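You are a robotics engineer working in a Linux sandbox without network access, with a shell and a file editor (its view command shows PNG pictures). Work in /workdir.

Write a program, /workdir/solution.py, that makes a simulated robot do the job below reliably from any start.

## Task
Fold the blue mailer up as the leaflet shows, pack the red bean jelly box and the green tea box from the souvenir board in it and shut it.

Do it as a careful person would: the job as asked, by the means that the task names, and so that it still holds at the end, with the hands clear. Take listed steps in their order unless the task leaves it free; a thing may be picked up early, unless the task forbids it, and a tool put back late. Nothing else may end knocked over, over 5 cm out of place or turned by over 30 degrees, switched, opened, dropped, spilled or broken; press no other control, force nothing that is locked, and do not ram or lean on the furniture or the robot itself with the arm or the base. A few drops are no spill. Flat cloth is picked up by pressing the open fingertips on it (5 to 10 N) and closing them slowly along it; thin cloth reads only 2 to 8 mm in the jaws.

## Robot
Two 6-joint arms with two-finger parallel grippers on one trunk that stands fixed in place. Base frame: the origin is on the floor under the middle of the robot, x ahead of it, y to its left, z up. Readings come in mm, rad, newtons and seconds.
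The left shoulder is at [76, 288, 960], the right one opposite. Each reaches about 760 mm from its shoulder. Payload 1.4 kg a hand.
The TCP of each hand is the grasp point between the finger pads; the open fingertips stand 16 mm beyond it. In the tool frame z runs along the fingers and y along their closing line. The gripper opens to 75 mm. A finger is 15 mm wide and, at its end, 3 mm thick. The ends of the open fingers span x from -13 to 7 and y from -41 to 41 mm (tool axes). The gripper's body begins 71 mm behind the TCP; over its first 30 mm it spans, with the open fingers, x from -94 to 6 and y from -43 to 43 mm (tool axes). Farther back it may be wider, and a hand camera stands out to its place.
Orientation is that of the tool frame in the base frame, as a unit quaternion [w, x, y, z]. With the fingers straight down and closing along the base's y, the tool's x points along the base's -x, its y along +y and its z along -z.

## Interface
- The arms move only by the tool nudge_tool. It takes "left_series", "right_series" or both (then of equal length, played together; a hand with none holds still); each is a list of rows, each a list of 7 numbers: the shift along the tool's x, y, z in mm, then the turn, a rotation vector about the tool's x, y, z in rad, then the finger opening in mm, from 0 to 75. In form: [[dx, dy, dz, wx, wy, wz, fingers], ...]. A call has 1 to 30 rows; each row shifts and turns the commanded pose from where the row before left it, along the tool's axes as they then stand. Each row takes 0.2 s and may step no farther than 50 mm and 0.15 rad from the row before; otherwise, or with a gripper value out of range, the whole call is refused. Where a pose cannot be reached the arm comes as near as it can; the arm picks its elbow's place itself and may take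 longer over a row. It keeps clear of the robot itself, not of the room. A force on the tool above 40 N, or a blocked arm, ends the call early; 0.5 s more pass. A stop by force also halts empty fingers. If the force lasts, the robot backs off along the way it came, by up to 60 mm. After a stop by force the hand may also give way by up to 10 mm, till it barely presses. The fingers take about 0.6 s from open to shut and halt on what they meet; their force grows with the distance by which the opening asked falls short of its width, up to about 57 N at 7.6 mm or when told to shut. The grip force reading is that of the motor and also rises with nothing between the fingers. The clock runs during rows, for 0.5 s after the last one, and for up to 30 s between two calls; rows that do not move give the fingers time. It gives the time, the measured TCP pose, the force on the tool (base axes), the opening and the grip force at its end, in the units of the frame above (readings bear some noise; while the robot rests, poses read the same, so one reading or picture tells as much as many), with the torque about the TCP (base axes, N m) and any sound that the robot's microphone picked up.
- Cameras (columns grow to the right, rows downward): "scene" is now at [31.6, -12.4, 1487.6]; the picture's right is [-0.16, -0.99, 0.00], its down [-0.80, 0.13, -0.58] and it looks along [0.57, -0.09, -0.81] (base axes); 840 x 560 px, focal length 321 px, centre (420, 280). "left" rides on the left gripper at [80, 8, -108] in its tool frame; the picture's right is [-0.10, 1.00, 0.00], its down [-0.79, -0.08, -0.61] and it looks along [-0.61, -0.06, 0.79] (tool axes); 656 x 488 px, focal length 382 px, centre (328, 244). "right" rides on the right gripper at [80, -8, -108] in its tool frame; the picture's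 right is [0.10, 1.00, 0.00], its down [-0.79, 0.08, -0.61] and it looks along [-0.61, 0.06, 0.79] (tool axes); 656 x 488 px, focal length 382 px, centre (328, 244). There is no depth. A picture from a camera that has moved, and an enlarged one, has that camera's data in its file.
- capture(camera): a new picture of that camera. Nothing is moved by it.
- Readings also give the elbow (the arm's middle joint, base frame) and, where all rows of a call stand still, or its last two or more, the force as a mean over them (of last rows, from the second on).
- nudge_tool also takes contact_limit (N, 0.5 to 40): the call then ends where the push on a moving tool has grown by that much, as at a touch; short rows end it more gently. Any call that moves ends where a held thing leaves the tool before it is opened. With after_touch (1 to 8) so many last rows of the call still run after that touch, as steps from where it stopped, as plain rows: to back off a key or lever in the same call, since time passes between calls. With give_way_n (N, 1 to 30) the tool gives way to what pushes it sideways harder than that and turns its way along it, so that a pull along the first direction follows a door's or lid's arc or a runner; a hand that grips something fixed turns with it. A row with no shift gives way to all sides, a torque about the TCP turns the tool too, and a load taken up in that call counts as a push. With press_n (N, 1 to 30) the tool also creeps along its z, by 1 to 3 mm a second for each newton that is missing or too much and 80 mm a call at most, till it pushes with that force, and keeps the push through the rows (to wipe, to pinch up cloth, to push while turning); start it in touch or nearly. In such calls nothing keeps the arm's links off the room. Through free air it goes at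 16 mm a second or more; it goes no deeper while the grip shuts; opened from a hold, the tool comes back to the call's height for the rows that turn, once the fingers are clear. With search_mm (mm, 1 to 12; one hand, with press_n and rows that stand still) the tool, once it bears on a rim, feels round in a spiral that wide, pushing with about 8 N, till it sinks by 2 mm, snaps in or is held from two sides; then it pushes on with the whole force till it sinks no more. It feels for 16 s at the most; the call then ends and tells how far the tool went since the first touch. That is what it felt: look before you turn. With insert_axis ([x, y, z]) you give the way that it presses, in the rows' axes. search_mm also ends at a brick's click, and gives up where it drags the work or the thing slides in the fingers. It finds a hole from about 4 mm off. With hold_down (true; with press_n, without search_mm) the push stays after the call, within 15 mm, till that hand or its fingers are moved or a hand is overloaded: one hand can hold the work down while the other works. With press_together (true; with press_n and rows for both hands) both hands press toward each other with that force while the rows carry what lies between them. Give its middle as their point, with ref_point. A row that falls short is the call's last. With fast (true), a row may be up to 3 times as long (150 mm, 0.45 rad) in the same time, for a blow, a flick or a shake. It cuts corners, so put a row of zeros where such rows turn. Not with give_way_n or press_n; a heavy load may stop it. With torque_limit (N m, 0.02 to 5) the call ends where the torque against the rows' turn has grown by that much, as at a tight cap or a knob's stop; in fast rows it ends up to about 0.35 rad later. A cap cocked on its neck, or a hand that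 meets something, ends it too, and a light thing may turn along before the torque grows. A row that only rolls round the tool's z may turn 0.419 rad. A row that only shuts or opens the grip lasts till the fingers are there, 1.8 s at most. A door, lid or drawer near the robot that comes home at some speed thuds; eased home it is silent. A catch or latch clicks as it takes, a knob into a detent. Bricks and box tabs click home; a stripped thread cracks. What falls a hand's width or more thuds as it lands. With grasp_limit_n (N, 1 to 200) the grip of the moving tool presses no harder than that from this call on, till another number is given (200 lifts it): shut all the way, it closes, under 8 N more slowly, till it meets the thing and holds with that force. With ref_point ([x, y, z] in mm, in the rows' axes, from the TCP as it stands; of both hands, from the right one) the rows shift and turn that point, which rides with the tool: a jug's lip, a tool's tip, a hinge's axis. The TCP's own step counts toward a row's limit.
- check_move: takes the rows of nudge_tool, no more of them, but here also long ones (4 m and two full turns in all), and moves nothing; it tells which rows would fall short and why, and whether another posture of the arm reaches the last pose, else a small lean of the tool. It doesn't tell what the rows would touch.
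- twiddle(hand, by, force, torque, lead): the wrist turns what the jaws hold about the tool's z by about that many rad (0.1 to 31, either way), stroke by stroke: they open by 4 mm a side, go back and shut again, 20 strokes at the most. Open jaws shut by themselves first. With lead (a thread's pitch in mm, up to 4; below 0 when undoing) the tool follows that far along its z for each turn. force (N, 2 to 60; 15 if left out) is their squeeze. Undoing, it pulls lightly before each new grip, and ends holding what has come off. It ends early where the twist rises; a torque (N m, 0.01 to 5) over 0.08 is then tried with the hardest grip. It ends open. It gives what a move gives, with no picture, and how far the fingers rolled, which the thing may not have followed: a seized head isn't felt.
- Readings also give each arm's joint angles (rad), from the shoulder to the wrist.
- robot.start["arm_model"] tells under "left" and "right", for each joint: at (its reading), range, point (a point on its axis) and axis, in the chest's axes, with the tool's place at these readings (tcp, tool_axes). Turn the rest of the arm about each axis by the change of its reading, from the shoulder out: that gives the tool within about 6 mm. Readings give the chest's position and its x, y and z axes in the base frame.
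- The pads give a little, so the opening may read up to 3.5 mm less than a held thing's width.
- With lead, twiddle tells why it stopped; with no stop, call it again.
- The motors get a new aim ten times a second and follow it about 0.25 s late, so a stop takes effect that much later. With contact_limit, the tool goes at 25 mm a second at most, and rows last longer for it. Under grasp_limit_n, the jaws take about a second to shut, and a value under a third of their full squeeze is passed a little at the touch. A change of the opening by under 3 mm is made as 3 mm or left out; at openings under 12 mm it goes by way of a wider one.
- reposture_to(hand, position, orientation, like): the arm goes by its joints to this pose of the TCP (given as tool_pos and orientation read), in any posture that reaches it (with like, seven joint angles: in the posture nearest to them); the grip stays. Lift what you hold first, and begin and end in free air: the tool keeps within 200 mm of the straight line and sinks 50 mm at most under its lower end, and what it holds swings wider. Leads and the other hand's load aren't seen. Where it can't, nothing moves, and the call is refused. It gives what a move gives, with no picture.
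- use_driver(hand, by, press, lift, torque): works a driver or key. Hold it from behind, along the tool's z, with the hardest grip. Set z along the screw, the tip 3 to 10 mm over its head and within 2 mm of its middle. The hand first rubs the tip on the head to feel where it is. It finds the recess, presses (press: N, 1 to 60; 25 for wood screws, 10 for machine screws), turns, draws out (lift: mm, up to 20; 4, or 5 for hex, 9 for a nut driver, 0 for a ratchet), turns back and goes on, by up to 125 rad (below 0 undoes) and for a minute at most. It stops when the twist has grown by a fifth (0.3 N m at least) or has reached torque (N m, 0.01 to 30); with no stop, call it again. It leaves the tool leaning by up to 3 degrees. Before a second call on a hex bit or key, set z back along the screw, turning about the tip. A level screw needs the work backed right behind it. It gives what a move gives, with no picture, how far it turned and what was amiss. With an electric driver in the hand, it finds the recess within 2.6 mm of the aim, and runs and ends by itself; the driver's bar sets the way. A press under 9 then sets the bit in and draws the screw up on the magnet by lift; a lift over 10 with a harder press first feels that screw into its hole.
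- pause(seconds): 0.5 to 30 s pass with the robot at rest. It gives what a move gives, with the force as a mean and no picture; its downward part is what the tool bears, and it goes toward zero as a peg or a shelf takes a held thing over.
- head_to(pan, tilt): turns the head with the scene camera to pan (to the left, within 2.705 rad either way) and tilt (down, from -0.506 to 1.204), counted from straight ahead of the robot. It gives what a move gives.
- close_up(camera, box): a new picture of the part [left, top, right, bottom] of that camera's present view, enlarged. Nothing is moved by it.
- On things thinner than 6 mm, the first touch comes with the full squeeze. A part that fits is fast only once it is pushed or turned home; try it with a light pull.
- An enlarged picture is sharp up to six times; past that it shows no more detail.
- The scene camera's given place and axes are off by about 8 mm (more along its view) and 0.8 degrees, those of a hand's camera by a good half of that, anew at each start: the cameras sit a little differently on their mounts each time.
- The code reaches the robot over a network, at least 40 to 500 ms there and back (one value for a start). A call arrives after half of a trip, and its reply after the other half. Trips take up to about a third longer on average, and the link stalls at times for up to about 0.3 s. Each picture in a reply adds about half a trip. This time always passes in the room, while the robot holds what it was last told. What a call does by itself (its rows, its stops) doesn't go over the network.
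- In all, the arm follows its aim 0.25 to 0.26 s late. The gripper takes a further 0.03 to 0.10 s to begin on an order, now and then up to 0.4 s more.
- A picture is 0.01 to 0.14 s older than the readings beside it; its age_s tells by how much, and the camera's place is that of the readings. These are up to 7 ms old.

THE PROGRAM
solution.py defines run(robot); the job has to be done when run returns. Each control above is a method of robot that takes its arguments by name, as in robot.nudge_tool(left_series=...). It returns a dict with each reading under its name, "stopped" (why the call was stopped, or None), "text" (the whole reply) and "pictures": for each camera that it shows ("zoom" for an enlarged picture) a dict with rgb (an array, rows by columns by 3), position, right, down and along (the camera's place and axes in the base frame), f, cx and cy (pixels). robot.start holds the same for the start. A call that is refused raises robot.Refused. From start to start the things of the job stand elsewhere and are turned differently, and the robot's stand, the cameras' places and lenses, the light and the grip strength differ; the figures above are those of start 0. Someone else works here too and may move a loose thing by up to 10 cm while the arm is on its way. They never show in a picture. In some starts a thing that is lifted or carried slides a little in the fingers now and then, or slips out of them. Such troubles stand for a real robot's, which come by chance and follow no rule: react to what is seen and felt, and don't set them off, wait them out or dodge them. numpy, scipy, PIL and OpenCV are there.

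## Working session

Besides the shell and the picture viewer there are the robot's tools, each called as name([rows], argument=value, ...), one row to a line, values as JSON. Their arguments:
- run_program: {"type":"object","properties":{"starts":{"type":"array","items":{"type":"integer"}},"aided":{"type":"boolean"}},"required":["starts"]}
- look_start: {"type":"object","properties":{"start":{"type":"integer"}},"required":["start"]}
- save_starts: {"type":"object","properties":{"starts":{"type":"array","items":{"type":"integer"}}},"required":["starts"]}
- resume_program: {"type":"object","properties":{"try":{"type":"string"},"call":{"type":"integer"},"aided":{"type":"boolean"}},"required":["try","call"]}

Start 0 reads:
time_s: 0.0
left_tool_pos: [323.6, 84.9, 956.7]
left_orientation: [0.003, 0.0, 1.0, 0.003]
left_force: [0.4, 0.5, -0.7]
left_wrist_torque: [0.01, -0.02, 0.0]
left_grip_width: 75.0
left_grasp_force: 0.1
left_joint angles: [0.613, 0.401, 0.0, 1.433, 1.307, 1.578, 0.613]
left_elbow: [161.0, 228.9, 1202.9]
right_tool_pos: [251.0, -479.8, 999.3]
right_orientation: [0.003, 0.003, 1.0, -0.005]
right_force: [0.1, 0.6, 0.3]
right_wrist_torque: [-0.01, 0.0, 0.0]
right_grip_width: 75.0
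right_grasp_force: 0.0
right_joint angles: [-0.649, 0.082, 0.0, 1.662, 1.386, 1.578, -0.646]
right_elbow: [93.0, -325.1, 1223.0]
chest position: [-0.1, -0.0, 960.0]
chest axes: [[1.0, -0.0002, 0.0], [0.0002, 1.0, 0.0], [0.0, 0.0, 1.0]]
head pan, tilt: [-0.159, 0.953]
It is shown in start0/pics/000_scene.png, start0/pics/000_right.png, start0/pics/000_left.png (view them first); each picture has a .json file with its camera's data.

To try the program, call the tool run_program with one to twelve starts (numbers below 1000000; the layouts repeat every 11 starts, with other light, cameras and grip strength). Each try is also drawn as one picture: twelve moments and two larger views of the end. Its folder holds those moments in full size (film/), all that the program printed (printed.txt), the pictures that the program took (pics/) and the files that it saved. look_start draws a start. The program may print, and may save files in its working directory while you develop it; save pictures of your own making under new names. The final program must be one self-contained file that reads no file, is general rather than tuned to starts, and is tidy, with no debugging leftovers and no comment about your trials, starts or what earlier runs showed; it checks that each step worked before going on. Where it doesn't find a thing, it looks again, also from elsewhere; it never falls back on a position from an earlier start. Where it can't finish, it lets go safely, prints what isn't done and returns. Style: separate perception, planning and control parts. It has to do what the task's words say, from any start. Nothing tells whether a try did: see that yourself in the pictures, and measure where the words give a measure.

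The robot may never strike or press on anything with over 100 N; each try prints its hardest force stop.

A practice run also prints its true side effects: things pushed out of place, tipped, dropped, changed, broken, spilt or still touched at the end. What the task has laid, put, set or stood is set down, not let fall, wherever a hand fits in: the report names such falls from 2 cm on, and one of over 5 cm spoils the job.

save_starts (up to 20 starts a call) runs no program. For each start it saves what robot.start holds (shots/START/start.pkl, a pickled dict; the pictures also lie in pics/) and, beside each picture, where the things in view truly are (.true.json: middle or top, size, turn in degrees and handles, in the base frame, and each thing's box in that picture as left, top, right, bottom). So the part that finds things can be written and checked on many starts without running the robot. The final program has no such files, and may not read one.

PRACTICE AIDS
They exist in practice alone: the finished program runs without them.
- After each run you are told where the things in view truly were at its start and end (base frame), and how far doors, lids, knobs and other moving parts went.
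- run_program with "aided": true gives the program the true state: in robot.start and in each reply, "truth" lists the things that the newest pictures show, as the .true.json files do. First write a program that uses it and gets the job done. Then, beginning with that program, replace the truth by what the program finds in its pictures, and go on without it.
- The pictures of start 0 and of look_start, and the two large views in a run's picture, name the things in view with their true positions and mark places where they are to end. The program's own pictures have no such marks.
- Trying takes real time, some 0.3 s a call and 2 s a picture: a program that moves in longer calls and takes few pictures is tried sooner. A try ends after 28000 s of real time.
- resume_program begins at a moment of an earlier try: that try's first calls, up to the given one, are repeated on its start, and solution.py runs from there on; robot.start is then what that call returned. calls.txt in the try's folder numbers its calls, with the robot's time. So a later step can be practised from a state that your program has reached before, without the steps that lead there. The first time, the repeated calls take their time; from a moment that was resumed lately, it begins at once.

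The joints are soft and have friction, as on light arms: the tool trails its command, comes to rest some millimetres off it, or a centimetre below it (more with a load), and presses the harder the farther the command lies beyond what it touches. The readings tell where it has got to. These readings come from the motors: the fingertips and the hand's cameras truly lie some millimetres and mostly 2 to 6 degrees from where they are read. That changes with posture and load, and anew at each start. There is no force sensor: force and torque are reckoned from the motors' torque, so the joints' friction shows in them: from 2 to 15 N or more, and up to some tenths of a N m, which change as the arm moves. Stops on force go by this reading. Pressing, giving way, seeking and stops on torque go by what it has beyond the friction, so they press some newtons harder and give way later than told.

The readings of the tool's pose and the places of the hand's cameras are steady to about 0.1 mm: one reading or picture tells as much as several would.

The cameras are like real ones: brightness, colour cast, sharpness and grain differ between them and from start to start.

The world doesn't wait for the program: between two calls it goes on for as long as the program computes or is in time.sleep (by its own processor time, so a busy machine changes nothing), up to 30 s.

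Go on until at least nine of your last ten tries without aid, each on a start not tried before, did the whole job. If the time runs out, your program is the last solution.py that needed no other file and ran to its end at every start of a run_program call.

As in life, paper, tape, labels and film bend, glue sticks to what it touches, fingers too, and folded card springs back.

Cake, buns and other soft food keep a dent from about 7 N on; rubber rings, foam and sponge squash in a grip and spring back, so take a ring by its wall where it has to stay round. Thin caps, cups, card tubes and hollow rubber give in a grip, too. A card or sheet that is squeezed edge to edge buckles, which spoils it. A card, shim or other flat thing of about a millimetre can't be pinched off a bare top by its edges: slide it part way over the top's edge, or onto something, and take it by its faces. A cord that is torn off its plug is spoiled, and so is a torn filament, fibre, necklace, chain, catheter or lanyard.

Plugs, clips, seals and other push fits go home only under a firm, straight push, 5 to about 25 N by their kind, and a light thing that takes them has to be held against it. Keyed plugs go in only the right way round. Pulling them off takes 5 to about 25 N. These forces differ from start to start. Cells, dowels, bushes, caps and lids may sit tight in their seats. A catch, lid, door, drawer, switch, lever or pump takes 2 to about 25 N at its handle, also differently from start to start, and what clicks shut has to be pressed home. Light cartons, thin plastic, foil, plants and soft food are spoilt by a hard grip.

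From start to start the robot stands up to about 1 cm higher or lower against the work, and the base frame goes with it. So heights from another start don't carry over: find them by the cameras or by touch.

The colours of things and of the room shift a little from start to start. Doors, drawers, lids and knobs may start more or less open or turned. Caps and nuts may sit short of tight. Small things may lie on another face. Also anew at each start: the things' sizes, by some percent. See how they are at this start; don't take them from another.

```bash
cd /workdir; ls -laR . | head -50; cat start0/pics/*.json; nproc; free -g; python3 -c "import cv2, scipy, numpy; print(cv2.__version__, scipy.__version__, numpy.__version__)"
```

```text
.:
total 16
drwxr-xr-x  4 agent agent 4096 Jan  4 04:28 .
drwxr-xr-x 22 root  root  4096 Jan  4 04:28 ..
drwxr-xr-x  2 agent agent 4096 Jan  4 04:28 pics
drwxr-xr-x  3 agent agent 4096 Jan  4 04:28 start0

./pics:
total 8
drwxr-xr-x 2 agent agent 4096 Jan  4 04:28 .
drwxr-xr-x 4 agent agent 4096 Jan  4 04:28 ..

./start0:
total 12
drwxr-xr-x 3 agent agent 4096 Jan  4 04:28 .
drwxr-xr-x 4 agent agent 4096 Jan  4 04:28 ..
drwxr-xr-x 2 agent agent 4096 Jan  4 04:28 pics

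./start0/pics:
total 1616
drwxr-xr-x 2 agent agent   4096 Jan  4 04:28 .
drwxr-xr-x 3 agent agent   4096 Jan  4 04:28 ..
-rw-r--r-- 1 agent agent    194 Jan  1  1970 000_left.json
-rw-r--r-- 1 agent agent 432006 Jan  1  1970 000_left.png
-rw-r--r-- 1 agent agent    197 Jan  1  1970 000_right.json
-rw-r--r-- 1 agent agent 476140 Jan  1  1970 000_right.png
-rw-r--r-- 1 agent agent    195 Jan  1  1970 000_scene.json
-rw-r--r-- 1 agent agent 720816 Jan  1  1970 000_scene.png
{"position": [244.6, 92.6, 1065.4], "right": [0.098, 0.9952, 0.0041], "down": [0.7837, -0.0798, 0.616], "along": [0.6133, -0.0571, -0.7878], "f": 381.9, "cx": 328.0, "cy": 244.0, "age_s": 0.041}{"position": [170.5, -486.0, 1107.2], "right": [-0.0928, 0.9956, -0.0136], "down": [0.7839, 0.0815, 0.6155], "along": [0.6138, 0.0464, -0.788], "f": 381.9, "cx": 328.0, "cy": 244.0, "age_s": 0.029}{"position": [31.6, -12.4, 1487.6], "right": [-0.1582, -0.9874, 0.0], "down": [-0.8047, 0.129, -0.5795], "along": [0.5722, -0.0917, -0.8149], "f": 320.9, "cx": 420.0, "cy": 280.0, "age_s": 0.038}2
               total        used        free      shared  buff/cache   available
Mem:               3           0           3           0           0           3
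Swap:              0           0           0
4.12.0 1.16.1 2.3.5
```

View /workdir/start0/pics/000_scene.png

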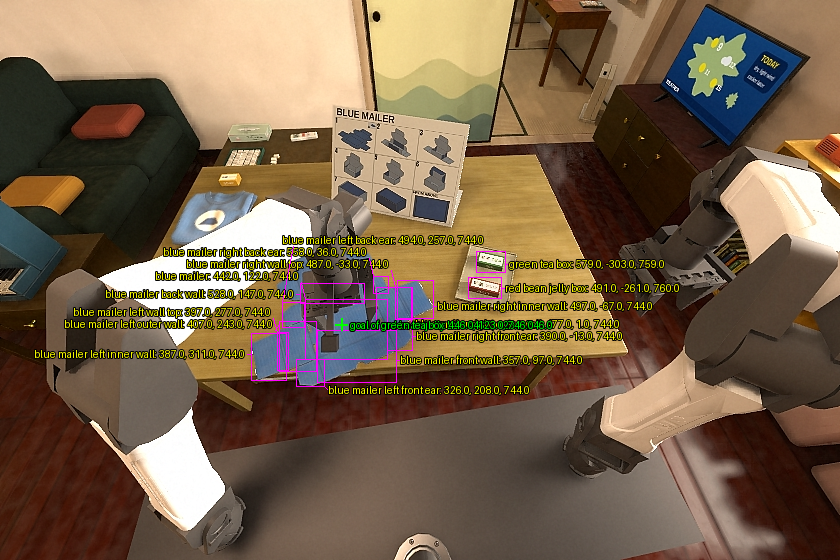

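View /workdir/start0/pics/000_left.png

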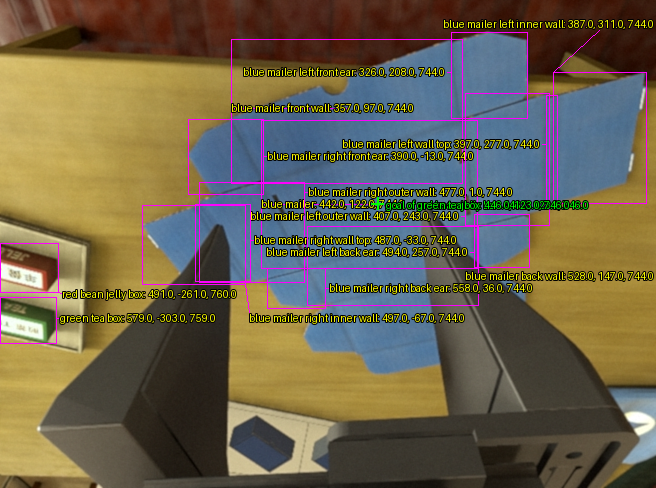

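View /workdir/start0/pics/000_right.png

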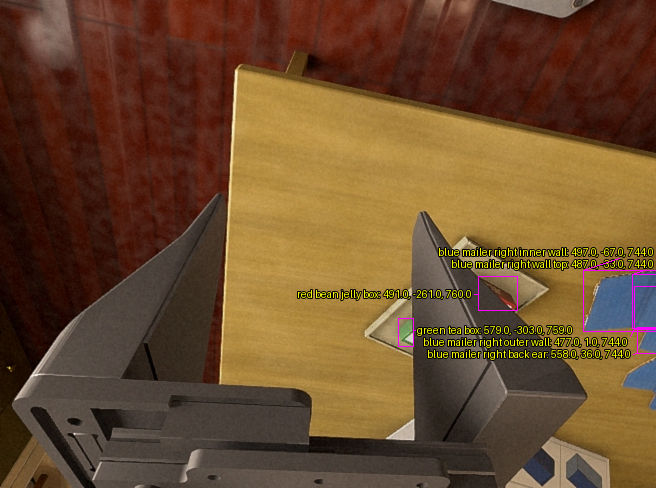

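save_starts(starts=[0,1,2,3,4,5,6,7,8,9,10])

```text
shots/0: start.pkl, pics/000_scene.true.json, pics/000_right.true.json, pics/000_left.true.json
shots/1: start.pkl, pics/000_scene.true.json, pics/000_right.true.json, pics/000_left.true.json
shots/2: start.pkl, pics/000_scene.true.json, pics/000_right.true.json, pics/000_left.true.json
shots/3: start.pkl, pics/000_scene.true.json, pics/000_right.true.json, pics/000_left.true.json
shots/4: start.pkl, pics/000_scene.true.json, pics/000_right.true.json, pics/000_left.true.json
shots/5: start.pkl, pics/000_scene.true.json, pics/000_right.true.json, pics/000_left.true.json
shots/6: start.pkl, pics/000_scene.true.json, pics/000_right.true.json, pics/000_left.true.json
shots/7: start.pkl, pics/000_scene.true.json, pics/000_right.true.json, pics/000_left.true.json
shots/8: start.pkl, pics/000_scene.true.json, pics/000_right.true.json, pics/000_left.true.json
shots/9: start.pkl, pics/000_scene.true.json, pics/000_right.true.json, pics/000_left.true.json
shots/10: start.pkl, pics/000_scene.true.json, pics/000_right.true.json, pics/000_left.true.json
```

```bash
cd /workdir; cat > solution.py <<'EOF'
import numpy as np, pickle
from PIL import Image
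def run(robot):
    s = robot.start
    print(s.keys())
    print(s['text'])
    print(s['arm_model'])
    for k in s:
        if k not in ('text','pictures','arm_model'): print(k, s[k])
    r = robot.close_up(camera='scene', box=[325,100,475,230])
    print(r.keys()); print(r['text'])
    for b in ([330,112,400,160],[395,118,465,168],[330,145,400,195],[395,155,465,200],[330,175,400,220],[395,180,465,228]):
        r = robot.close_up(camera='scene', box=b)
EOF
```

```text
(no output)
```

run_program(starts=[0], aided=true)

```text
start 0: the program ran to its end; ended at 4 s after 7 calls; force stops 0; side effects: none; picture: runs/002_start0/film.png
truly, at the start (base frame, mm): blue mailer middle [442.0, 122.0, 744.0], turned -74.0 degrees; red bean jelly box middle [491.0, -261.0, 760.0], turned -116.0 degrees; blue mailer inside top [446.0, 123.0, 746.0], turned -74.0 degrees; green tea box middle [579.0, -303.0, 759.0], turned -116.0 degrees; blue mailer front wall middle [357.0, 97.0, 744.0], turned to 0.0 degrees (shut 90.0, open 0.0); blue mailer right front ear middle [390.0, -13.0, 744.0], turned to -0.0 degrees (shut 90.0, open 0.0); blue mailer left front ear middle [326.0, 208.0, 744.0], turned to -0.0 degrees (shut 90.0, open 0.0); blue mailer right outer wall middle [477.0, 1.0, 744.0], turned to -0.0 degrees (shut 90.0, open 0.0); blue mailer left outer wall middle [407.0, 243.0, 744.0], turned to -0.0 degrees (shut 90.0, open 0.0); blue mailer right wall top middle [487.0, -33.0, 744.0], turned to 0.0 degrees (shut 90.0, open 0.0); blue mailer left wall top middle [397.0, 277.0, 744.0], turned to 0.0 degrees (shut 90.0, open 0.0); blue mailer back wall middle [528.0, 147.0, 744.0], turned to -0.0 degrees (shut 90.0, open 0.0); blue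 mailer right inner wall middle [497.0, -67.0, 744.0], turned to 0.0 degrees (shut 90.0, open 0.0); blue mailer left inner wall middle [387.0, 311.0, 744.0], turned to 0.0 degrees (shut 90.0, open 0.0); blue mailer right back ear middle [558.0, 36.0, 744.0], turned to 0.0 degrees (shut 90.0, open 0.0); blue mailer left back ear middle [494.0, 257.0, 744.0], turned to 0.0 degrees (shut 90.0, open 0.0)
truly, at the end (base frame, mm): blue mailer middle [442.0, 122.0, 744.0], turned -74.0 degrees; red bean jelly box middle [491.0, -261.0, 760.0], turned -116.0 degrees; blue mailer inside top [446.0, 123.0, 746.0], turned -74.0 degrees; green tea box middle [579.0, -303.0, 759.0], turned -116.0 degrees; blue mailer front wall middle [357.0, 97.0, 744.0], turned to 0.0 degrees (shut 90.0, open 0.0); blue mailer right front ear middle [390.0, -13.0, 744.0], turned to -0.0 degrees (shut 90.0, open 0.0); blue mailer left front ear middle [326.0, 208.0, 744.0], turned to -0.0 degrees (shut 90.0, open 0.0); blue mailer right outer wall middle [477.0, 1.0, 744.0], turned to -0.0 degrees (shut 90.0, open 0.0); blue mailer left outer wall middle [407.0, 243.0, 744.0], turned to -0.0 degrees (shut 90.0, open 0.0); blue mailer right wall top middle [487.0, -33.0, 744.0], turned to 0.0 degrees (shut 90.0, open 0.0); blue mailer left wall top middle [397.0, 277.0, 744.0], turned to 0.0 degrees (shut 90.0, open 0.0); blue mailer back wall middle [528.0, 147.0, 744.0], turned to -0.0 degrees (shut 90.0, open 0.0); blue mailer right inner wall middle [497.0, -67.0, 744.0], turned to 0.0 degrees (shut 90.0, open 0.0); blue mailer left inner wall middle [387.0, 311.0, 744.0], turned to 0.0 degrees (shut 90.0, open 0.0); blue mailer right back ear middle [558.0, 36.0, 744.0], turned to 0.0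 degrees (shut 90.0, open 0.0); blue mailer left back ear middle [494.0, 257.0, 744.0], turned to 0.0 degrees (shut 90.0, open 0.0)
truly, parts that move: blue mailer front wall turns from 90 (shut) to 0 (open) degrees: 0 at the start, 0 to 0 on the way, 0 at the end; blue mailer right front ear turns from 90 (shut) to 0 (open) degrees: -0 at the start, -0 to -0 on the way, -0 at the end; blue mailer left front ear turns from 90 (shut) to 0 (open) degrees: -0 at the start, -0 to -0 on the way, -0 at the end; blue mailer right outer wall turns from 90 (shut) to 0 (open) degrees: -0 at the start, -0 to -0 on the way, -0 at the end; blue mailer left outer wall turns from 90 (shut) to 0 (open) degrees: -0 at the start, -0 to -0 on the way, -0 at the end; blue mailer right wall top turns from 90 (shut) to 0 (open) degrees: 0 at the start, 0 to 0 on the way, 0 at the end; blue mailer left wall top turns from 90 (shut) to 0 (open) degrees: 0 at the start, 0 to 0 on the way, 0 at the end; blue mailer back wall turns from 90 (shut) to 0 (open) degrees: -0 at the start, -0 to -0 on the way, -0 at the end
88.0, 106.0, 744.0], 'now': 0.0, 'shut_open': [90.0, 0.0]}, {'name': 'blue mailer right front ear', 'centre': [390.0, -13.0, 744.0], 'handles': [[399.0, -30.0, 744.0]], 'moves': 'turns', 'axis': [-0.96, -0.28, 0.0], 'pivot': [381.0, 11.0, 744.0], 'now': -0.0, 'shut_open': [90.0, 0.0]}, {'name': 'blue mailer left front ear', 'centre': [326.0, 208.0, 744.0], 'handles': [[324.0, 228.0, 744.0]], 'moves': 'turns', 'axis': [0.96, 0.28, 0.0], 'pivot': [331.0, 183.0, 744.0], 'now': -0.0, 'shut_open': [90.0, 0.0]}, {'name': 'blue mailer right outer wall', 'centre': [477.0, 1.0, 744.0], 'moves': 'turns', 'axis': [-0.96, -0.28, 0.0], 'pivot': [468.0, 32.0, 744.0], 'now': -0.0, 'shut_open':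 [90.0, 0.0]}, {'name': 'blue mailer left outer wall', 'centre': [407.0, 243.0, 744.0], 'moves': 'turns', 'axis': [0.96, 0.28, 0.0], 'pivot': [416.0, 212.0, 744.0], 'now': -0.0, 'shut_open': [90.0, 0.0]}, {'name': 'blue mailer right wall top', 'centre': [487.0, -33.0, 744.0], 'moves': 'turns', 'axis': [-0.96, -0.28, 0.0], 'pivot': [486.0, -30.0, 744.0], 'now': 0.0, 'shut_open': [90.0, 0.0]}, {'name': 'blue mailer left wall top', 'centre': [397.0, 277.0, 744.0], 'moves': 'turns', 'axis': [0.96, 0.28, 0.0], 'pivot': [398.0, 274.0, 744.0], 'now': 0.0, 'shut_open': [90.0, 0.0]}, {'name': 'blue mailer back wall', 'centre': [528.0, 147.0, 744.0], 'moves': 'turns', 'axis': [0.28, -0.96, 0.0], 'pivot': [496.0, 138.0, 744.0], 'now': -0.0, 'shut_open': [90.0, 0.0]}, {'name': 'blue mailer right inner wall', 'centre': [497.0, -67.0, 744.0], 'handles': [[504.0, -91.0, 744.0]], 'moves': 'turns', 'axis': [-0.96, -0.28, 0.0], 'pivot': [488.0, -36.0, 744.0], 'now': 0.0, 'shut_open': [90.0, 0.0]}, {'name': 'blue mailer left inner wall', 'centre': [387.0, 311.0, 744.0], 'handles': [[380.0, 335.0, 744.0]], 'moves': 'turns', 'axis': [0.96, 0.28, 0.0], 'pivot': [396.0, 281.0, 744.0], 'now': 0.0, 'shut_open': [90.0, 0.0]}, {'name': 'blue mailer right back ear', 'centre': [558.0, 36.0, 744.0], 'handles': [[560.0, 16.0, 744.0]], 'moves': 'turns', 'axis': [-0.96, -0.28, 0.0], 'pivot': [553.0, 61.0, 744.0], 'now': 0.0, 'shut_open': [90.0, 0.0]}, {'name': 'blue mailer left back ear', 'centre': [494.0, 257.0, 744.0], 'handles': [[485.0, 275.0, 744.0]], 'moves': 'turns', 'axis': [0.96, 0.28, 0.0], 'pivot': [503.0, 233.0, 744.0], 'now': 0.0, 'shut_open': [90.0, 0.0]}]
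dict_keys(['stopped', 'text', '4.31 times; it has an f, cx and cy of its own', 'truth', 'pictures'])
4.31 times; it has an f, cx and cy of its own
```

```bash
cd /workdir; ls -R runs shots/0; cat runs/002_start0/printed.txt | cut -c1-3000; python3 -c "
import json
for t in json.load(open('shots/0/pics/000_scene.true.json')): print(t)"
```

```text
runs:
002_start0

runs/002_start0:
calls.txt
film
film.png
pics
printed.txt
solution.py

runs/002_start0/film:
00_0s.png
01_0s.png
02_0s.png
03_0s.png
04_0s.png
05_0s.png
06_4s.png
07_4s.png
08_4s.png
09_4s.png
10_4s.png
11_4s.png

runs/002_start0/pics:
000_left.json
000_left.png
000_right.json
000_right.png
000_scene.json
000_scene.png
001_zoom.json
001_zoom.png
002_zoom.json
002_zoom.png
003_zoom.json
003_zoom.png
004_zoom.json
004_zoom.png
005_zoom.json
005_zoom.png
006_zoom.json
006_zoom.png
007_zoom.json
007_zoom.png

shots/0:
pics
start.pkl

shots/0/pics:
000_left.json
000_left.png
000_left.true.json
000_right.json
000_right.png
000_right.true.json
000_scene.json
000_scene.png
000_scene.true.json
dict_keys(['stopped', 'text', 'time_s', 'left_tool_pos', 'left_orientation', 'left_force', 'left_wrist_torque', 'left_grip_width', 'left_grasp_force', 'left_joint angles', 'left_elbow', 'right_tool_pos', 'right_orientation', 'right_force', 'right_wrist_torque', 'right_grip_width', 'right_grasp_force', 'right_joint angles', 'right_elbow', 'chest position', 'chest axes', 'head pan, tilt', 'truth', 'pictures', 'arm_model'])
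time_s: 0.0
left_tool_pos: [323.6, 84.9, 956.7]
left_orientation: [0.003, 0.0, 1.0, 0.003]
left_force: [0.4, 0.5, -0.7]
left_wrist_torque: [0.01, -0.02, 0.0]
left_grip_width: 75.0
left_grasp_force: 0.1
left_joint angles: [0.613, 0.401, 0.0, 1.433, 1.307, 1.578, 0.613]
left_elbow: [161.0, 228.9, 1202.9]
right_tool_pos: [251.0, -479.8, 999.3]
right_orientation: [0.003, 0.003, 1.0, -0.005]
right_force: [0.1, 0.6, 0.3]
right_wrist_torque: [-0.01, 0.0, 0.0]
right_grip_width: 75.0
right_grasp_force: 0.0
right_joint angles: [-0.649, 0.082, 0.0, 1.662, 1.386, 1.578, -0.646]
right_elbow: [93.0, -325.1, 1223.0]
chest position: [-0.1, -0.0, 960.0]
chest axes: [[1.0, -0.0002, 0.0], [0.0002, 1.0, 0.0], [0.0, 0.0, 1.0]]
head pan, tilt: [-0.159, 0.953]
{'left': {'at': [0.61279, 0.40125, 0.0, 1.43309, 1.30673, 1.57778, 0.61244], 'range': [[-2.58309, 3.01942], [-1.53589, 2.05949], [0.0, 0.0], [0.03491, 3.05433], [-1.53589, 1.53589], [0.03491, 3.10669], [-2.05949, 2.05949]], 'point': [[60.0, 300.0, -40.9], [76.3, 288.5, 0.0], [76.3, 288.5, 0.0], [160.7, 229.2, 243.0], [367.0, 84.1, 237.1], [399.3, 61.4, 163.2], [367.2, 84.3, 127.8]], 'axis': [[0.0, 0.0, -1.0], [0.5752, 0.818, 0.0], [0.0, 0.0, 0.0], [0.5752, 0.818, 0.0], [0.5752, 0.818, 0.0], [0.818, -0.5752, 0.0005], [-0.0044, -0.0054, 1.0]], 'slides': [False, False, False, False, False, False, False], 'tcp': [323.7, 85.1, -3.3], 'tool_axes': [[-1.0, 0.0003, -0.0044], [0.0003, 1.0, 0.0054], [0.0044, 0.0054, -1.0]]}, 'right': {'at': [-0.64996, 0.08255, 0.0, 1.66208, 1.38649, 1.5769, -0.6456], 'range': [[-2.58309, 3.01942], [-1.53589, 2.05949], [0.0, 0.0], [0.03491, 3.05433], [-1.53589, 1.53589], [0.03491, 3.10669], [-2.05949, 2.05949]], 'point': [[60.0, -300.0, -40.9], [75.9, -312.1, 0.0], [75.9, -312.1, 0.0], [93.3, -325.3, 263.1], [293.6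, -477.6, 279.8], [325.7, -502.0, 206.2], [294.4, -478.5, 170.5]], 'axis': [[0.0, 0.0, 1.0], [0.6052, 0.7961, 0.0], [0.0, 0.0, 0.0], [0.6052, 0.7961, 0.0], [0.6052, 0.7961, 0.0], [-0.7961, 0.6051, -0.0105], [0.0046, -0.0113, -0.9999]], 'slides': [False, False, False, False, False, False, False], 'tcp': [251.0, -479.7, 39.3], 'tool_axes': [[-1.0, 0.0043, -0.0047], [0.0044, 0.9999, -0.0112], [0.0046, -0.0113, -0.9999]]}}
stopped None
time_s 0.0
left_tool_pos [323.6, 84.9, 956.7]
left_orientation [0.003, 0.0, 1.0, 0.003]
left_force [0.4, 0.5, -0.7]
left_wrist_torque [0.01, -0.02, 0.0]
left_grip_width 75.0
left_grasp_force 0.1
left_joint angles [0.613, 0.401, 0.0, 1.433, 1.307, 1.578, 0.613]
left_elbow [161.0, 228.9, 1202.9]
right_tool_pos [251.0, -479.8, 999.3]
right_orientation [0.003, 0.003, 1.0, -0.005]
right_force [0.1, 0.6, 0.3]
right_wrist_torque [-0.01, 0.0, 0.0]
right_grip_width 75.0
right_grasp_force 0.0
right_joint angles [-0.649, 0.082, 0.0, 1.662, 1.386, 1.578, -0.646]
right_elbow [93.0, -325.1, 1223.0]
chest position [-0.1, -0.0, 960.0]
chest axes [[1.0, -0.0002, 0.0], [0.0002, 1.0, 0.0], [0.0, 0.0, 1.0]]
head pan, tilt [-0.159, 0.953]
truth [{'name': 'blue mailer', 'centre': [442.0, 122.0, 744.0], 'size': [186.0, 113.0, 3.0], 'yaw': -74.0, 'tilt': 0, 'foot_top_z': [743.0, 746.0]}, {'name': 'red bean jelly box', 'centre': [491.0, -261.0, 760.0], 'size': [83.0, 33.0, 21.0], 'yaw': -116.0, 'tilt': 0, 'foot_top_z': [749.0, 770.0]}, {'name': 'blue mailer inside', 'top': [446.0, 123.0, 746.0], 'size': [142.0, 86.0], 'yaw': -74.0}, {'name': 'green tea box', 'centre': [579.0, -303.0, 759.0], 'size': [76.0, 42.0, 20.0], 'yaw': -116.0, 'tilt': 0, 'foot_top_z': [749.0, 769.0]}, {'name': 'blue mailer front wall', 'centre': [357.0, 97.0, 744.0], 'moves': 'turns', 'axis': [-0.28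, 0.96, 0.0], 'pivot': [388.0, 106.0, 744.0], 'now': 0.0, 'shut_open': [90.0, 0.0]}, {'name': 'blue mailer right front ear', 'centre': [390.0, -13.0, 744.0], 'handles': [[399.0, -30.0, 744.0]], 'moves': 'turns', 'axis': [-0.96, -0.28, 0.0], 'pivot': [381.0, 11.0, 744.0], 'now': -0.0, 'shut_open': [90.0, 0.0]}, {'name': 'blue mailer left front ear', 'centre': [326.0, 208.0, 744.0], 'handles': [[324.0, 228.0, 744.0]], 'moves': 'turns', 'axis': [0.96, 0.28, 0.0], 'pivot': [331.0, 183.0, 744.0], 'now': -0.0, 'shut_open': [90.0, 0.0]}, {'name': 'blue mailer right outer wall', 'centre': [477.0, 1.0, 744.0], 'moves': 'turns', 'axis': [-0.96, -0.28, 0.0], 'pivot': [468.0, 32.0, 744.0], 'now': -0.0, 'shut_open': [90.0, 0.0]}, {'name': 'blue mailer left outer wall', 'centre': [407.0, 243.0, 744.0], 'moves': 'turns', 'axis': [0.96, 0.28, 0.0], 'pivot': [416.0, 212.0, 744.0], 'now': -0.0, 'shut_open': [90.0, 0.0]}, {'name': 'blue mailer right wall top', 'centre': [487.0, -33.0, 744.0], 'moves': 'turns', 'axis': [-0.96, -0.28, 0.0], 'pivot': [486.0, -30.0, 744.0], 'now': 0.0, 'shut_open': [90.0, 0.0]}, {'name': 'blue mailer left wall top', 'centre': [397.0, 277.0, 744.0], 'moves': 'turns', 'axis': [0.96, 0.28, 0.0], 'pivot': [398.0, 274.0, 744.0], 'now': 0.0, 'shut_open': [90.0, 0.0]}, {'name': 'blue mailer back wall', 'centre': [528.0, 147.0, 744.0], 'moves': 'turns', 'axis': [0.28, -0.96, 0.0], 'pivot': [496.0, 138.0, 744.0], 'now': -0.0, 'shut_open': [90.0, 0.0]}, {'name': 'blue mailer right inner wall', 'centre': [497.0, -67.0, 744.0], 'handles': [[504.0, -91.0, 744.0]], 'moves': 'turns', 'axis': [-0.96, -0.28, 0.0], 'pivot': [488.0, -36.0, 744.0], 'now': 0.0, 'shut_open': [90.0, 0.0]}, {'name': 'blue mailer left inner wall', 'centre': [387.0, 311.0, 744.0], 'handles': [[380.0, 335.0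, 744.0]], 'moves': 'turns', 'axis': [0.96, 0.28, 0.0], 'pivot': [396.0, 281.0, 744.0], 'now': 0.0, 'shut_open': [90.0, 0.0]}, {'name': 'blue mailer right back ear', 'centre': [558.0, 36.0, 744.0], 'handles': [[560.0, 16.0, 744.0]], 'moves': 'turns', 'axis': [-0.96, -0.28, 0.0], 'pivot': [553.0, 61.0, 744.0], 'now': 0.0, 'shut_open': [90.0, 0.0]}, {'name': 'blue mailer left back ear', 'centre': [494.0, 257.0, 744.0], 'handles': [[485.0, 275.0, 744.0]], 'moves': 'turns', 'axis': [0.96, 0.28, 0.0], 'pivot': [503.0, 233.0, 744.0], 'now': 0.0, 'shut_o
dict_keys(['stopped', 'text', '4.31 times; it has an f, cx and cy of its own', 'truth', 'pictures'])
4.31 times; it has an f, cx and cy of its own
time_s
things
```

View /workdir/runs/002_start0/pics/001_zoom.png

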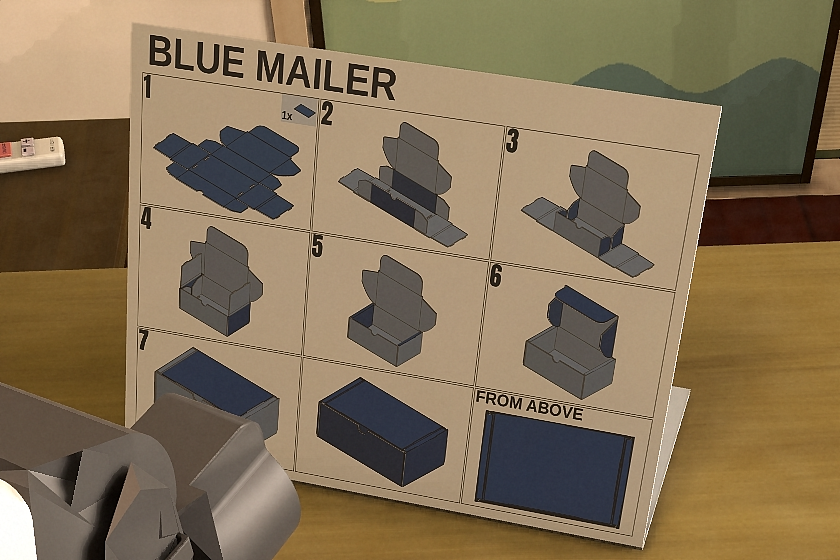

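View /workdir/runs/002_start0/film.png

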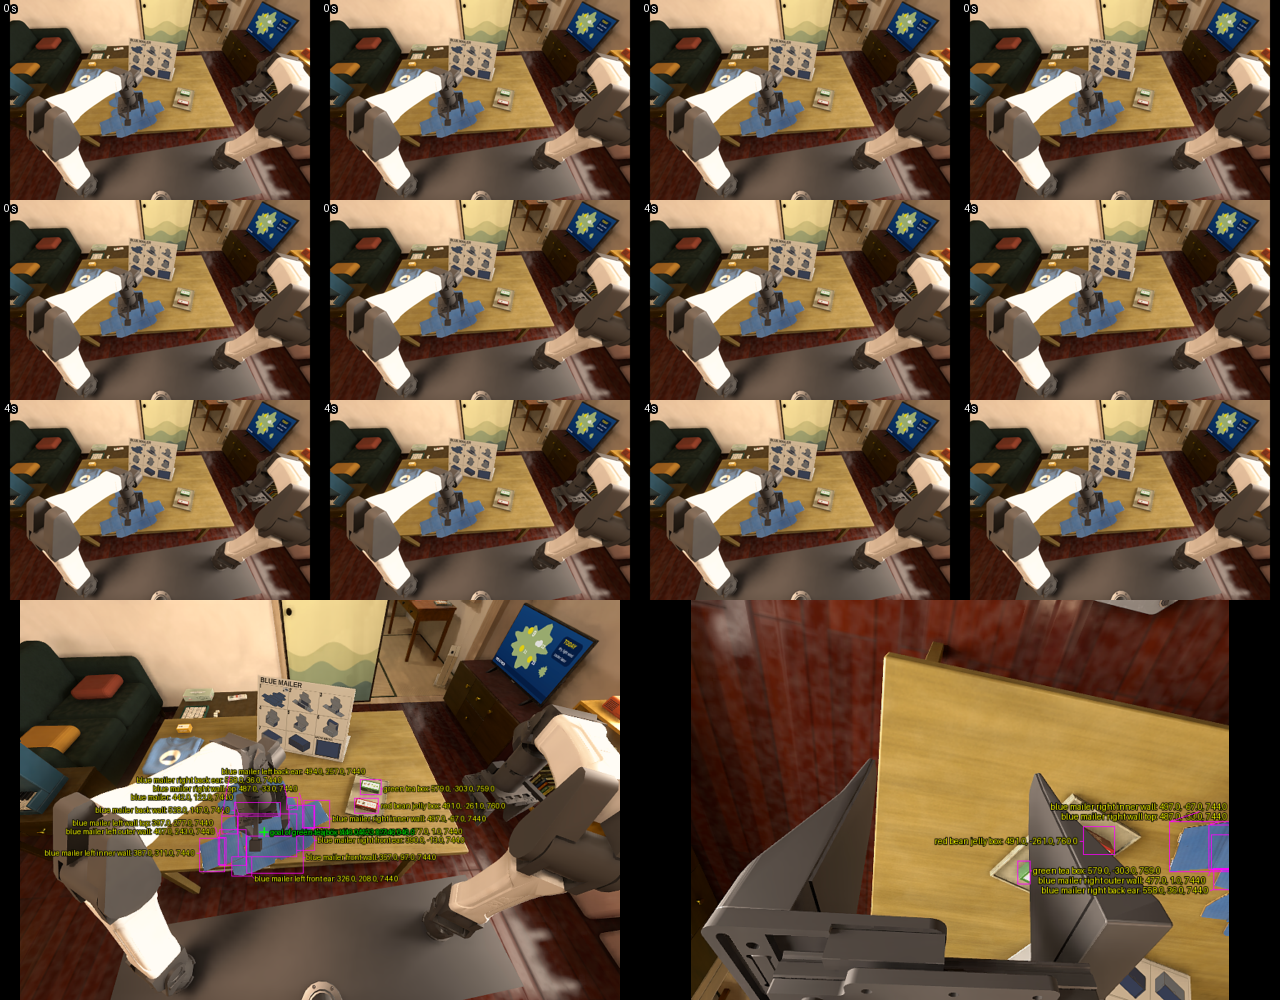

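```bash
cd /workdir; python3 -c "
import json
for t in json.load(open('shots/0/pics/000_scene.true.json'))['things']: print(t)
print()
for s in range(11):
  T={}
  for c in ('scene','left','right'):
    for t in json.load(open(f'shots/{s}/pics/000_{c}.true.json'))['things']: T[t['name']]=t
  print(s)
  for n in T:
    if 'size' in T[n]: print('  ',n,T[n].get('centre',T[n].get('top')),T[n]['size'],T[n]['yaw'])
"
```

```text
{'name': 'blue mailer', 'centre': [442.0, 122.0, 744.0], 'size': [186.0, 113.0, 3.0], 'yaw': -74.0, 'tilt': 0, 'foot_top_z': [743.0, 746.0], 'box': [305, 299, 387, 359]}
{'name': 'red bean jelly box', 'centre': [491.0, -261.0, 760.0], 'size': [83.0, 33.0, 21.0], 'yaw': -116.0, 'tilt': 0, 'foot_top_z': [749.0, 770.0], 'box': [468, 277, 501, 298]}
{'name': 'blue mailer inside', 'top': [446.0, 123.0, 746.0], 'size': [142.0, 86.0], 'yaw': -74.0}
{'name': 'green tea box', 'centre': [579.0, -303.0, 759.0], 'size': [76.0, 42.0, 20.0], 'yaw': -116.0, 'tilt': 0, 'foot_top_z': [749.0, 769.0], 'box': [476, 251, 505, 272]}
{'name': 'blue mailer front wall', 'centre': [357.0, 97.0, 744.0], 'moves': 'turns', 'axis': [-0.28, 0.96, 0.0], 'pivot': [388.0, 106.0, 744.0], 'now': 0.0, 'shut_open': [90.0, 0.0], 'box': [317, 330, 396, 382]}
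{'name': 'blue mailer right front ear', 'centre': [390.0, -13.0, 744.0], 'handles': [[399.0, -30.0, 744.0]], 'moves': 'turns', 'axis': [-0.96, -0.28, 0.0], 'pivot': [381.0, 11.0, 744.0], 'now': -0.0, 'shut_open': [90.0, 0.0], 'box': [387, 323, 412, 350]}
{'name': 'blue mailer left front ear', 'centre': [326.0, 208.0, 744.0], 'handles': [[324.0, 228.0, 744.0]], 'moves': 'turns', 'axis': [0.96, 0.28, 0.0], 'pivot': [331.0, 183.0, 744.0], 'now': -0.0, 'shut_open': [90.0, 0.0], 'box': [296, 359, 324, 386]}
{'name': 'blue mailer right outer wall', 'centre': [477.0, 1.0, 744.0], 'moves': 'turns', 'axis': [-0.96, -0.28, 0.0], 'pivot': [468.0, 32.0, 744.0], 'now': -0.0, 'shut_open': [90.0, 0.0], 'box': [376, 287, 411, 329]}
{'name': 'blue mailer left outer wall', 'centre': [407.0, 243.0, 744.0], 'moves': 'turns', 'axis': [0.96, 0.28, 0.0], 'pivot': [416.0, 212.0, 744.0], 'now': -0.0, 'shut_open': [90.0, 0.0], 'box': [279, 321, 316, 371]}
{'name': 'blue mailer right wall top', 'centre': [487.0, -33.0, 744.0], 'moves': 'turns', 'axis': [-0.96, -0.28, 0.0], 'pivot': [486.0, -30.0, 744.0], 'now': 0.0, 'shut_open': [90.0, 0.0], 'box': [395, 287, 412, 319]}
{'name': 'blue mailer left wall top', 'centre': [397.0, 277.0, 744.0], 'moves': 'turns', 'axis': [0.96, 0.28, 0.0], 'pivot': [398.0, 274.0, 744.0], 'now': 0.0, 'shut_open': [90.0, 0.0], 'box': [277, 332, 288, 370]}
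{'name': 'blue mailer back wall', 'centre': [528.0, 147.0, 744.0], 'moves': 'turns', 'axis': [0.28, -0.96, 0.0], 'pivot': [496.0, 138.0, 744.0], 'now': -0.0, 'shut_open': [90.0, 0.0], 'box': [300, 283, 364, 303]}
{'name': 'blue mailer right inner wall', 'centre': [497.0, -67.0, 744.0], 'handles': [[504.0, -91.0, 744.0]], 'moves': 'turns', 'axis': [-0.96, -0.28, 0.0], 'pivot': [488.0, -36.0, 744.0], 'now': 0.0, 'shut_open': [90.0, 0.0], 'box': [397, 280, 433, 318]}
{'name': 'blue mailer left inner wall', 'centre': [387.0, 311.0, 744.0], 'handles': [[380.0, 335.0, 744.0]], 'moves': 'turns', 'axis': [0.96, 0.28, 0.0], 'pivot': [396.0, 281.0, 744.0], 'now': 0.0, 'shut_open': [90.0, 0.0], 'box': [251, 333, 286, 380]}
{'name': 'blue mailer right back ear', 'centre': [558.0, 36.0, 744.0], 'handles': [[560.0, 16.0, 744.0]], 'moves': 'turns', 'axis': [-0.96, -0.28, 0.0], 'pivot': [553.0, 61.0, 744.0], 'now': 0.0, 'shut_open': [90.0, 0.0], 'box': [373, 276, 388, 293]}
{'name': 'blue mailer left back ear', 'centre': [494.0, 257.0, 744.0], 'handles': [[485.0, 275.0, 744.0]], 'moves': 'turns', 'axis': [0.96, 0.28, 0.0], 'pivot': [503.0, 233.0, 744.0], 'now': 0.0, 'shut_open': [90.0, 0.0], 'box': [282, 302, 304, 327]}

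0
   blue mailer [442.0, 122.0, 744.0] [186.0, 113.0, 3.0] -74.0
   red bean jelly box [491.0, -261.0, 760.0] [83.0, 33.0, 21.0] -116.0
   blue mailer inside [446.0, 123.0, 746.0] [142.0, 86.0] -74.0
   green tea box [579.0, -303.0, 759.0] [76.0, 42.0, 20.0] -116.0
1
   blue mailer [415.0, 178.0, 748.0] [186.0, 113.0, 3.0] -67.0
   red bean jelly box [588.0, -74.0, 762.0] [88.0, 35.0, 20.0] -170.0
   blue mailer inside [418.0, 179.0, 749.0] [142.0, 86.0] -67.0
   green tea box [604.0, -161.0, 762.0] [79.0, 44.0, 20.0] -170.0
2
   blue mailer [422.0, 282.0, 746.0] [186.0, 113.0, 3.0] -55.0
   red bean jelly box [566.0, -69.0, 761.0] [86.0, 35.0, 19.0] 166.0
   blue mailer inside [426.0, 284.0, 748.0] [142.0, 86.0] -55.0
   green tea box [542.0, -168.0, 762.0] [81.0, 45.0, 22.0] 166.0
3
   blue mailer [460.0, 40.0, 743.0] [186.0, 113.0, 3.0] -128.0
   red bean jelly box [440.0, -352.0, 758.0] [89.0, 36.0, 22.0] -147.0
   blue mailer inside [463.0, 37.0, 744.0] [142.0, 86.0] -128.0
   green tea box [492.0, -430.0, 757.0] [76.0, 42.0, 20.0] -147.0
   souvenir board [467.0, -393.0, 746.0] [135.0, 197.0, 10.0] -147.0
4
   blue mailer [455.0, -51.0, 736.0] [186.0, 113.0, 3.0] -117.0
   red bean jelly box [440.0, -319.0, 751.0] [82.0, 33.0, 21.0] -151.0
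   blue mailer inside [458.0, -53.0, 738.0] [142.0, 86.0] -117.0
   green tea box [486.0, -404.0, 750.0] [70.0, 39.0, 19.0] -151.0
   souvenir board [464.0, -364.0, 740.0] [140.0, 204.0, 10.0] -151.0
5
   blue mailer [441.0, 222.0, 742.0] [186.0, 113.0, 3.0] -67.0
   red bean jelly box [571.0, -101.0, 756.0] [88.0, 35.0, 19.0] -116.0
   blue mailer inside [444.0, 224.0, 744.0] [142.0, 86.0] -67.0
   green tea box [663.0, -146.0, 756.0] [79.0, 44.0, 19.0] -116.0
6
   blue mailer [471.0, 228.0, 750.0] [186.0, 113.0, 3.0] 52.0
   red bean jelly box [443.0, -78.0, 765.0] [82.0, 33.0, 21.0] -144.0
   blue mailer inside [468.0, 231.0, 751.0] [142.0, 86.0] 52.0
   green tea box [496.0, -149.0, 764.0] [77.0, 43.0, 19.0] -144.0
7
   blue mailer [492.0, 359.0, 741.0] [186.0, 113.0, 3.0] -77.0
   red bean jelly box [403.0, -84.0, 757.0] [82.0, 33.0, 21.0] -112.0
   blue mailer inside [496.0, 360.0, 743.0] [142.0, 86.0] -77.0
   green tea box [490.0, -119.0, 756.0] [76.0, 43.0, 19.0] -112.0
   souvenir board [449.0, -102.0, 745.0] [141.0, 198.0, 11.0] -112.0
8
   blue mailer [451.0, 256.0, 744.0] [186.0, 113.0, 3.0] -89.0
   red bean jelly box [445.0, -147.0, 759.0] [89.0, 36.0, 20.0] -98.0
   blue mailer inside [455.0, 256.0, 746.0] [142.0, 86.0] -89.0
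   green tea box [542.0, -160.0, 758.0] [70.0, 39.0, 19.0] -98.0
   souvenir board [496.0, -153.0, 748.0] [143.0, 206.0, 11.0] -98.0
9
   blue mailer [380.0, 290.0, 748.0] [186.0, 113.0, 3.0] -90.0
   red bean jelly box [583.0, -46.0, 763.0] [84.0, 34.0, 21.0] 47.0
   blue mailer inside [384.0, 290.0, 749.0] [142.0, 86.0] -90.0
   green tea box [511.0, 20.0, 763.0] [80.0, 45.0, 19.0] 47.0
10
   blue mailer [426.0, 267.0, 747.0] [186.0, 113.0, 3.0] -61.0
   red bean jelly box [577.0, -98.0, 762.0] [82.0, 33.0, 22.0] 8.0
   blue mailer inside [430.0, 269.0, 748.0] [142.0, 86.0] -61.0
   green tea box [564.0, -5.0, 761.0] [78.0, 44.0, 19.0] 8.0
```

```bash
cd /workdir; mkdir -p tmp; python3 -c "
import pickle, numpy as np
from PIL import Image
ims=[]
for s in range(11):
    d=pickle.load(open(f'shots/{s}/start.pkl','rb'))
    ims.append(d['pictures']['scene']['rgb'])
    print(s,d['left_tool_pos'],d['right_tool_pos'],d['head pan, tilt'],d['chest position'], d['pictures']['scene']['position'], d['pictures']['scene']['f'], d['pictures']['left']['f'])
ims.append(ims[0]*0)
Image.fromarray(np.vstack([np.hstack(ims[0:2]),np.hstack(ims[2:4]),np.hstack(ims[4:6])])).save('tmp/a.png')
Image.fromarray(np.vstack([np.hstack(ims[6:8]),np.hstack(ims[8:10]),np.hstack(ims[10:12])])).save('tmp/b.png')
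ims=[np.array(Image.open(f'runs/002_start0/pics/00{i}_zoom.png').convert('RGB').resize((840,560))) for i in range(2,8)]
Image.fromarray(np.vstack([np.hstack(ims[0:2]),np.hstack(ims[2:4]),np.hstack(ims[4:6])])).save('tmp/c.png')
"
```

```text
0 [323.6, 84.9, 956.7] [251.0, -479.8, 999.3] [-0.159, 0.953] [-0.1, -0.0, 960.0] [  31.6  -12.4 1487.6] 320.9 381.9
1 [323.8, 224.4, 959.7] [280.3, -434.7, 957.4] [0.017, 0.986] [-0.1, -0.0, 960.0] [3.0300e+01 1.3000e+00 1.4851e+03] 356.0 381.9
2 [293.7, 263.6, 994.1] [295.8, -407.1, 1000.1] [0.216, 1.054] [-0.1, -0.1, 960.1] [  23.7   15.3 1480. ] 333.7 381.9
3 [300.8, 400.9, 953.9] [210.9, -515.9, 1008.7] [-0.557, 1.115] [0.0, -0.1, 960.1] [  10.5  -35.1 1475.7] 345.1 381.9
4 [393.5, 414.9, 944.6] [278.0, -278.3, 1015.8] [-0.208, 1.04] [0.0, -0.1, 960.0] [  24.8  -14.9 1481. ] 345.9 381.9
5 [326.0, 221.0, 982.9] [358.5, -474.9, 954.7] [0.178, 0.997] [0.1, 0.0, 959.9] [  28.4   13.4 1484.2] 407.8 381.9
6 [334.4, 210.6, 986.6] [289.7, -420.2, 959.4] [0.131, 1.012] [0.1, 0.0, 960.0] [  27.8    9.7 1483.1] 436.6 381.9
7 [307.4, 245.9, 1023.9] [305.1, -382.6, 949.3] [0.126, 1.044] [0.1, -0.0, 959.8] [  25.5    9.1 1480.7] 374.8 381.9
8 [224.9, 495.2, 1017.6] [363.8, -466.3, 953.9] [0.316, 0.939] [0.1, 0.1, 959.9] [  29.7   24.7 1488.7] 321.0 381.9
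9 [347.4, 394.6, 960.5] [306.9, -381.7, 958.0] [0.176, 0.941] [-0.0, -0.1, 960.0] [  32.2   14.  1488.5] 410.5 381.9
10 [313.5, 242.4, 993.7] [301.0, -401.2, 954.8] [0.475, 1.037] [0.2, -0.1, 959.9] [  18.9   33.3 1480.9] 419.2 381.9
```

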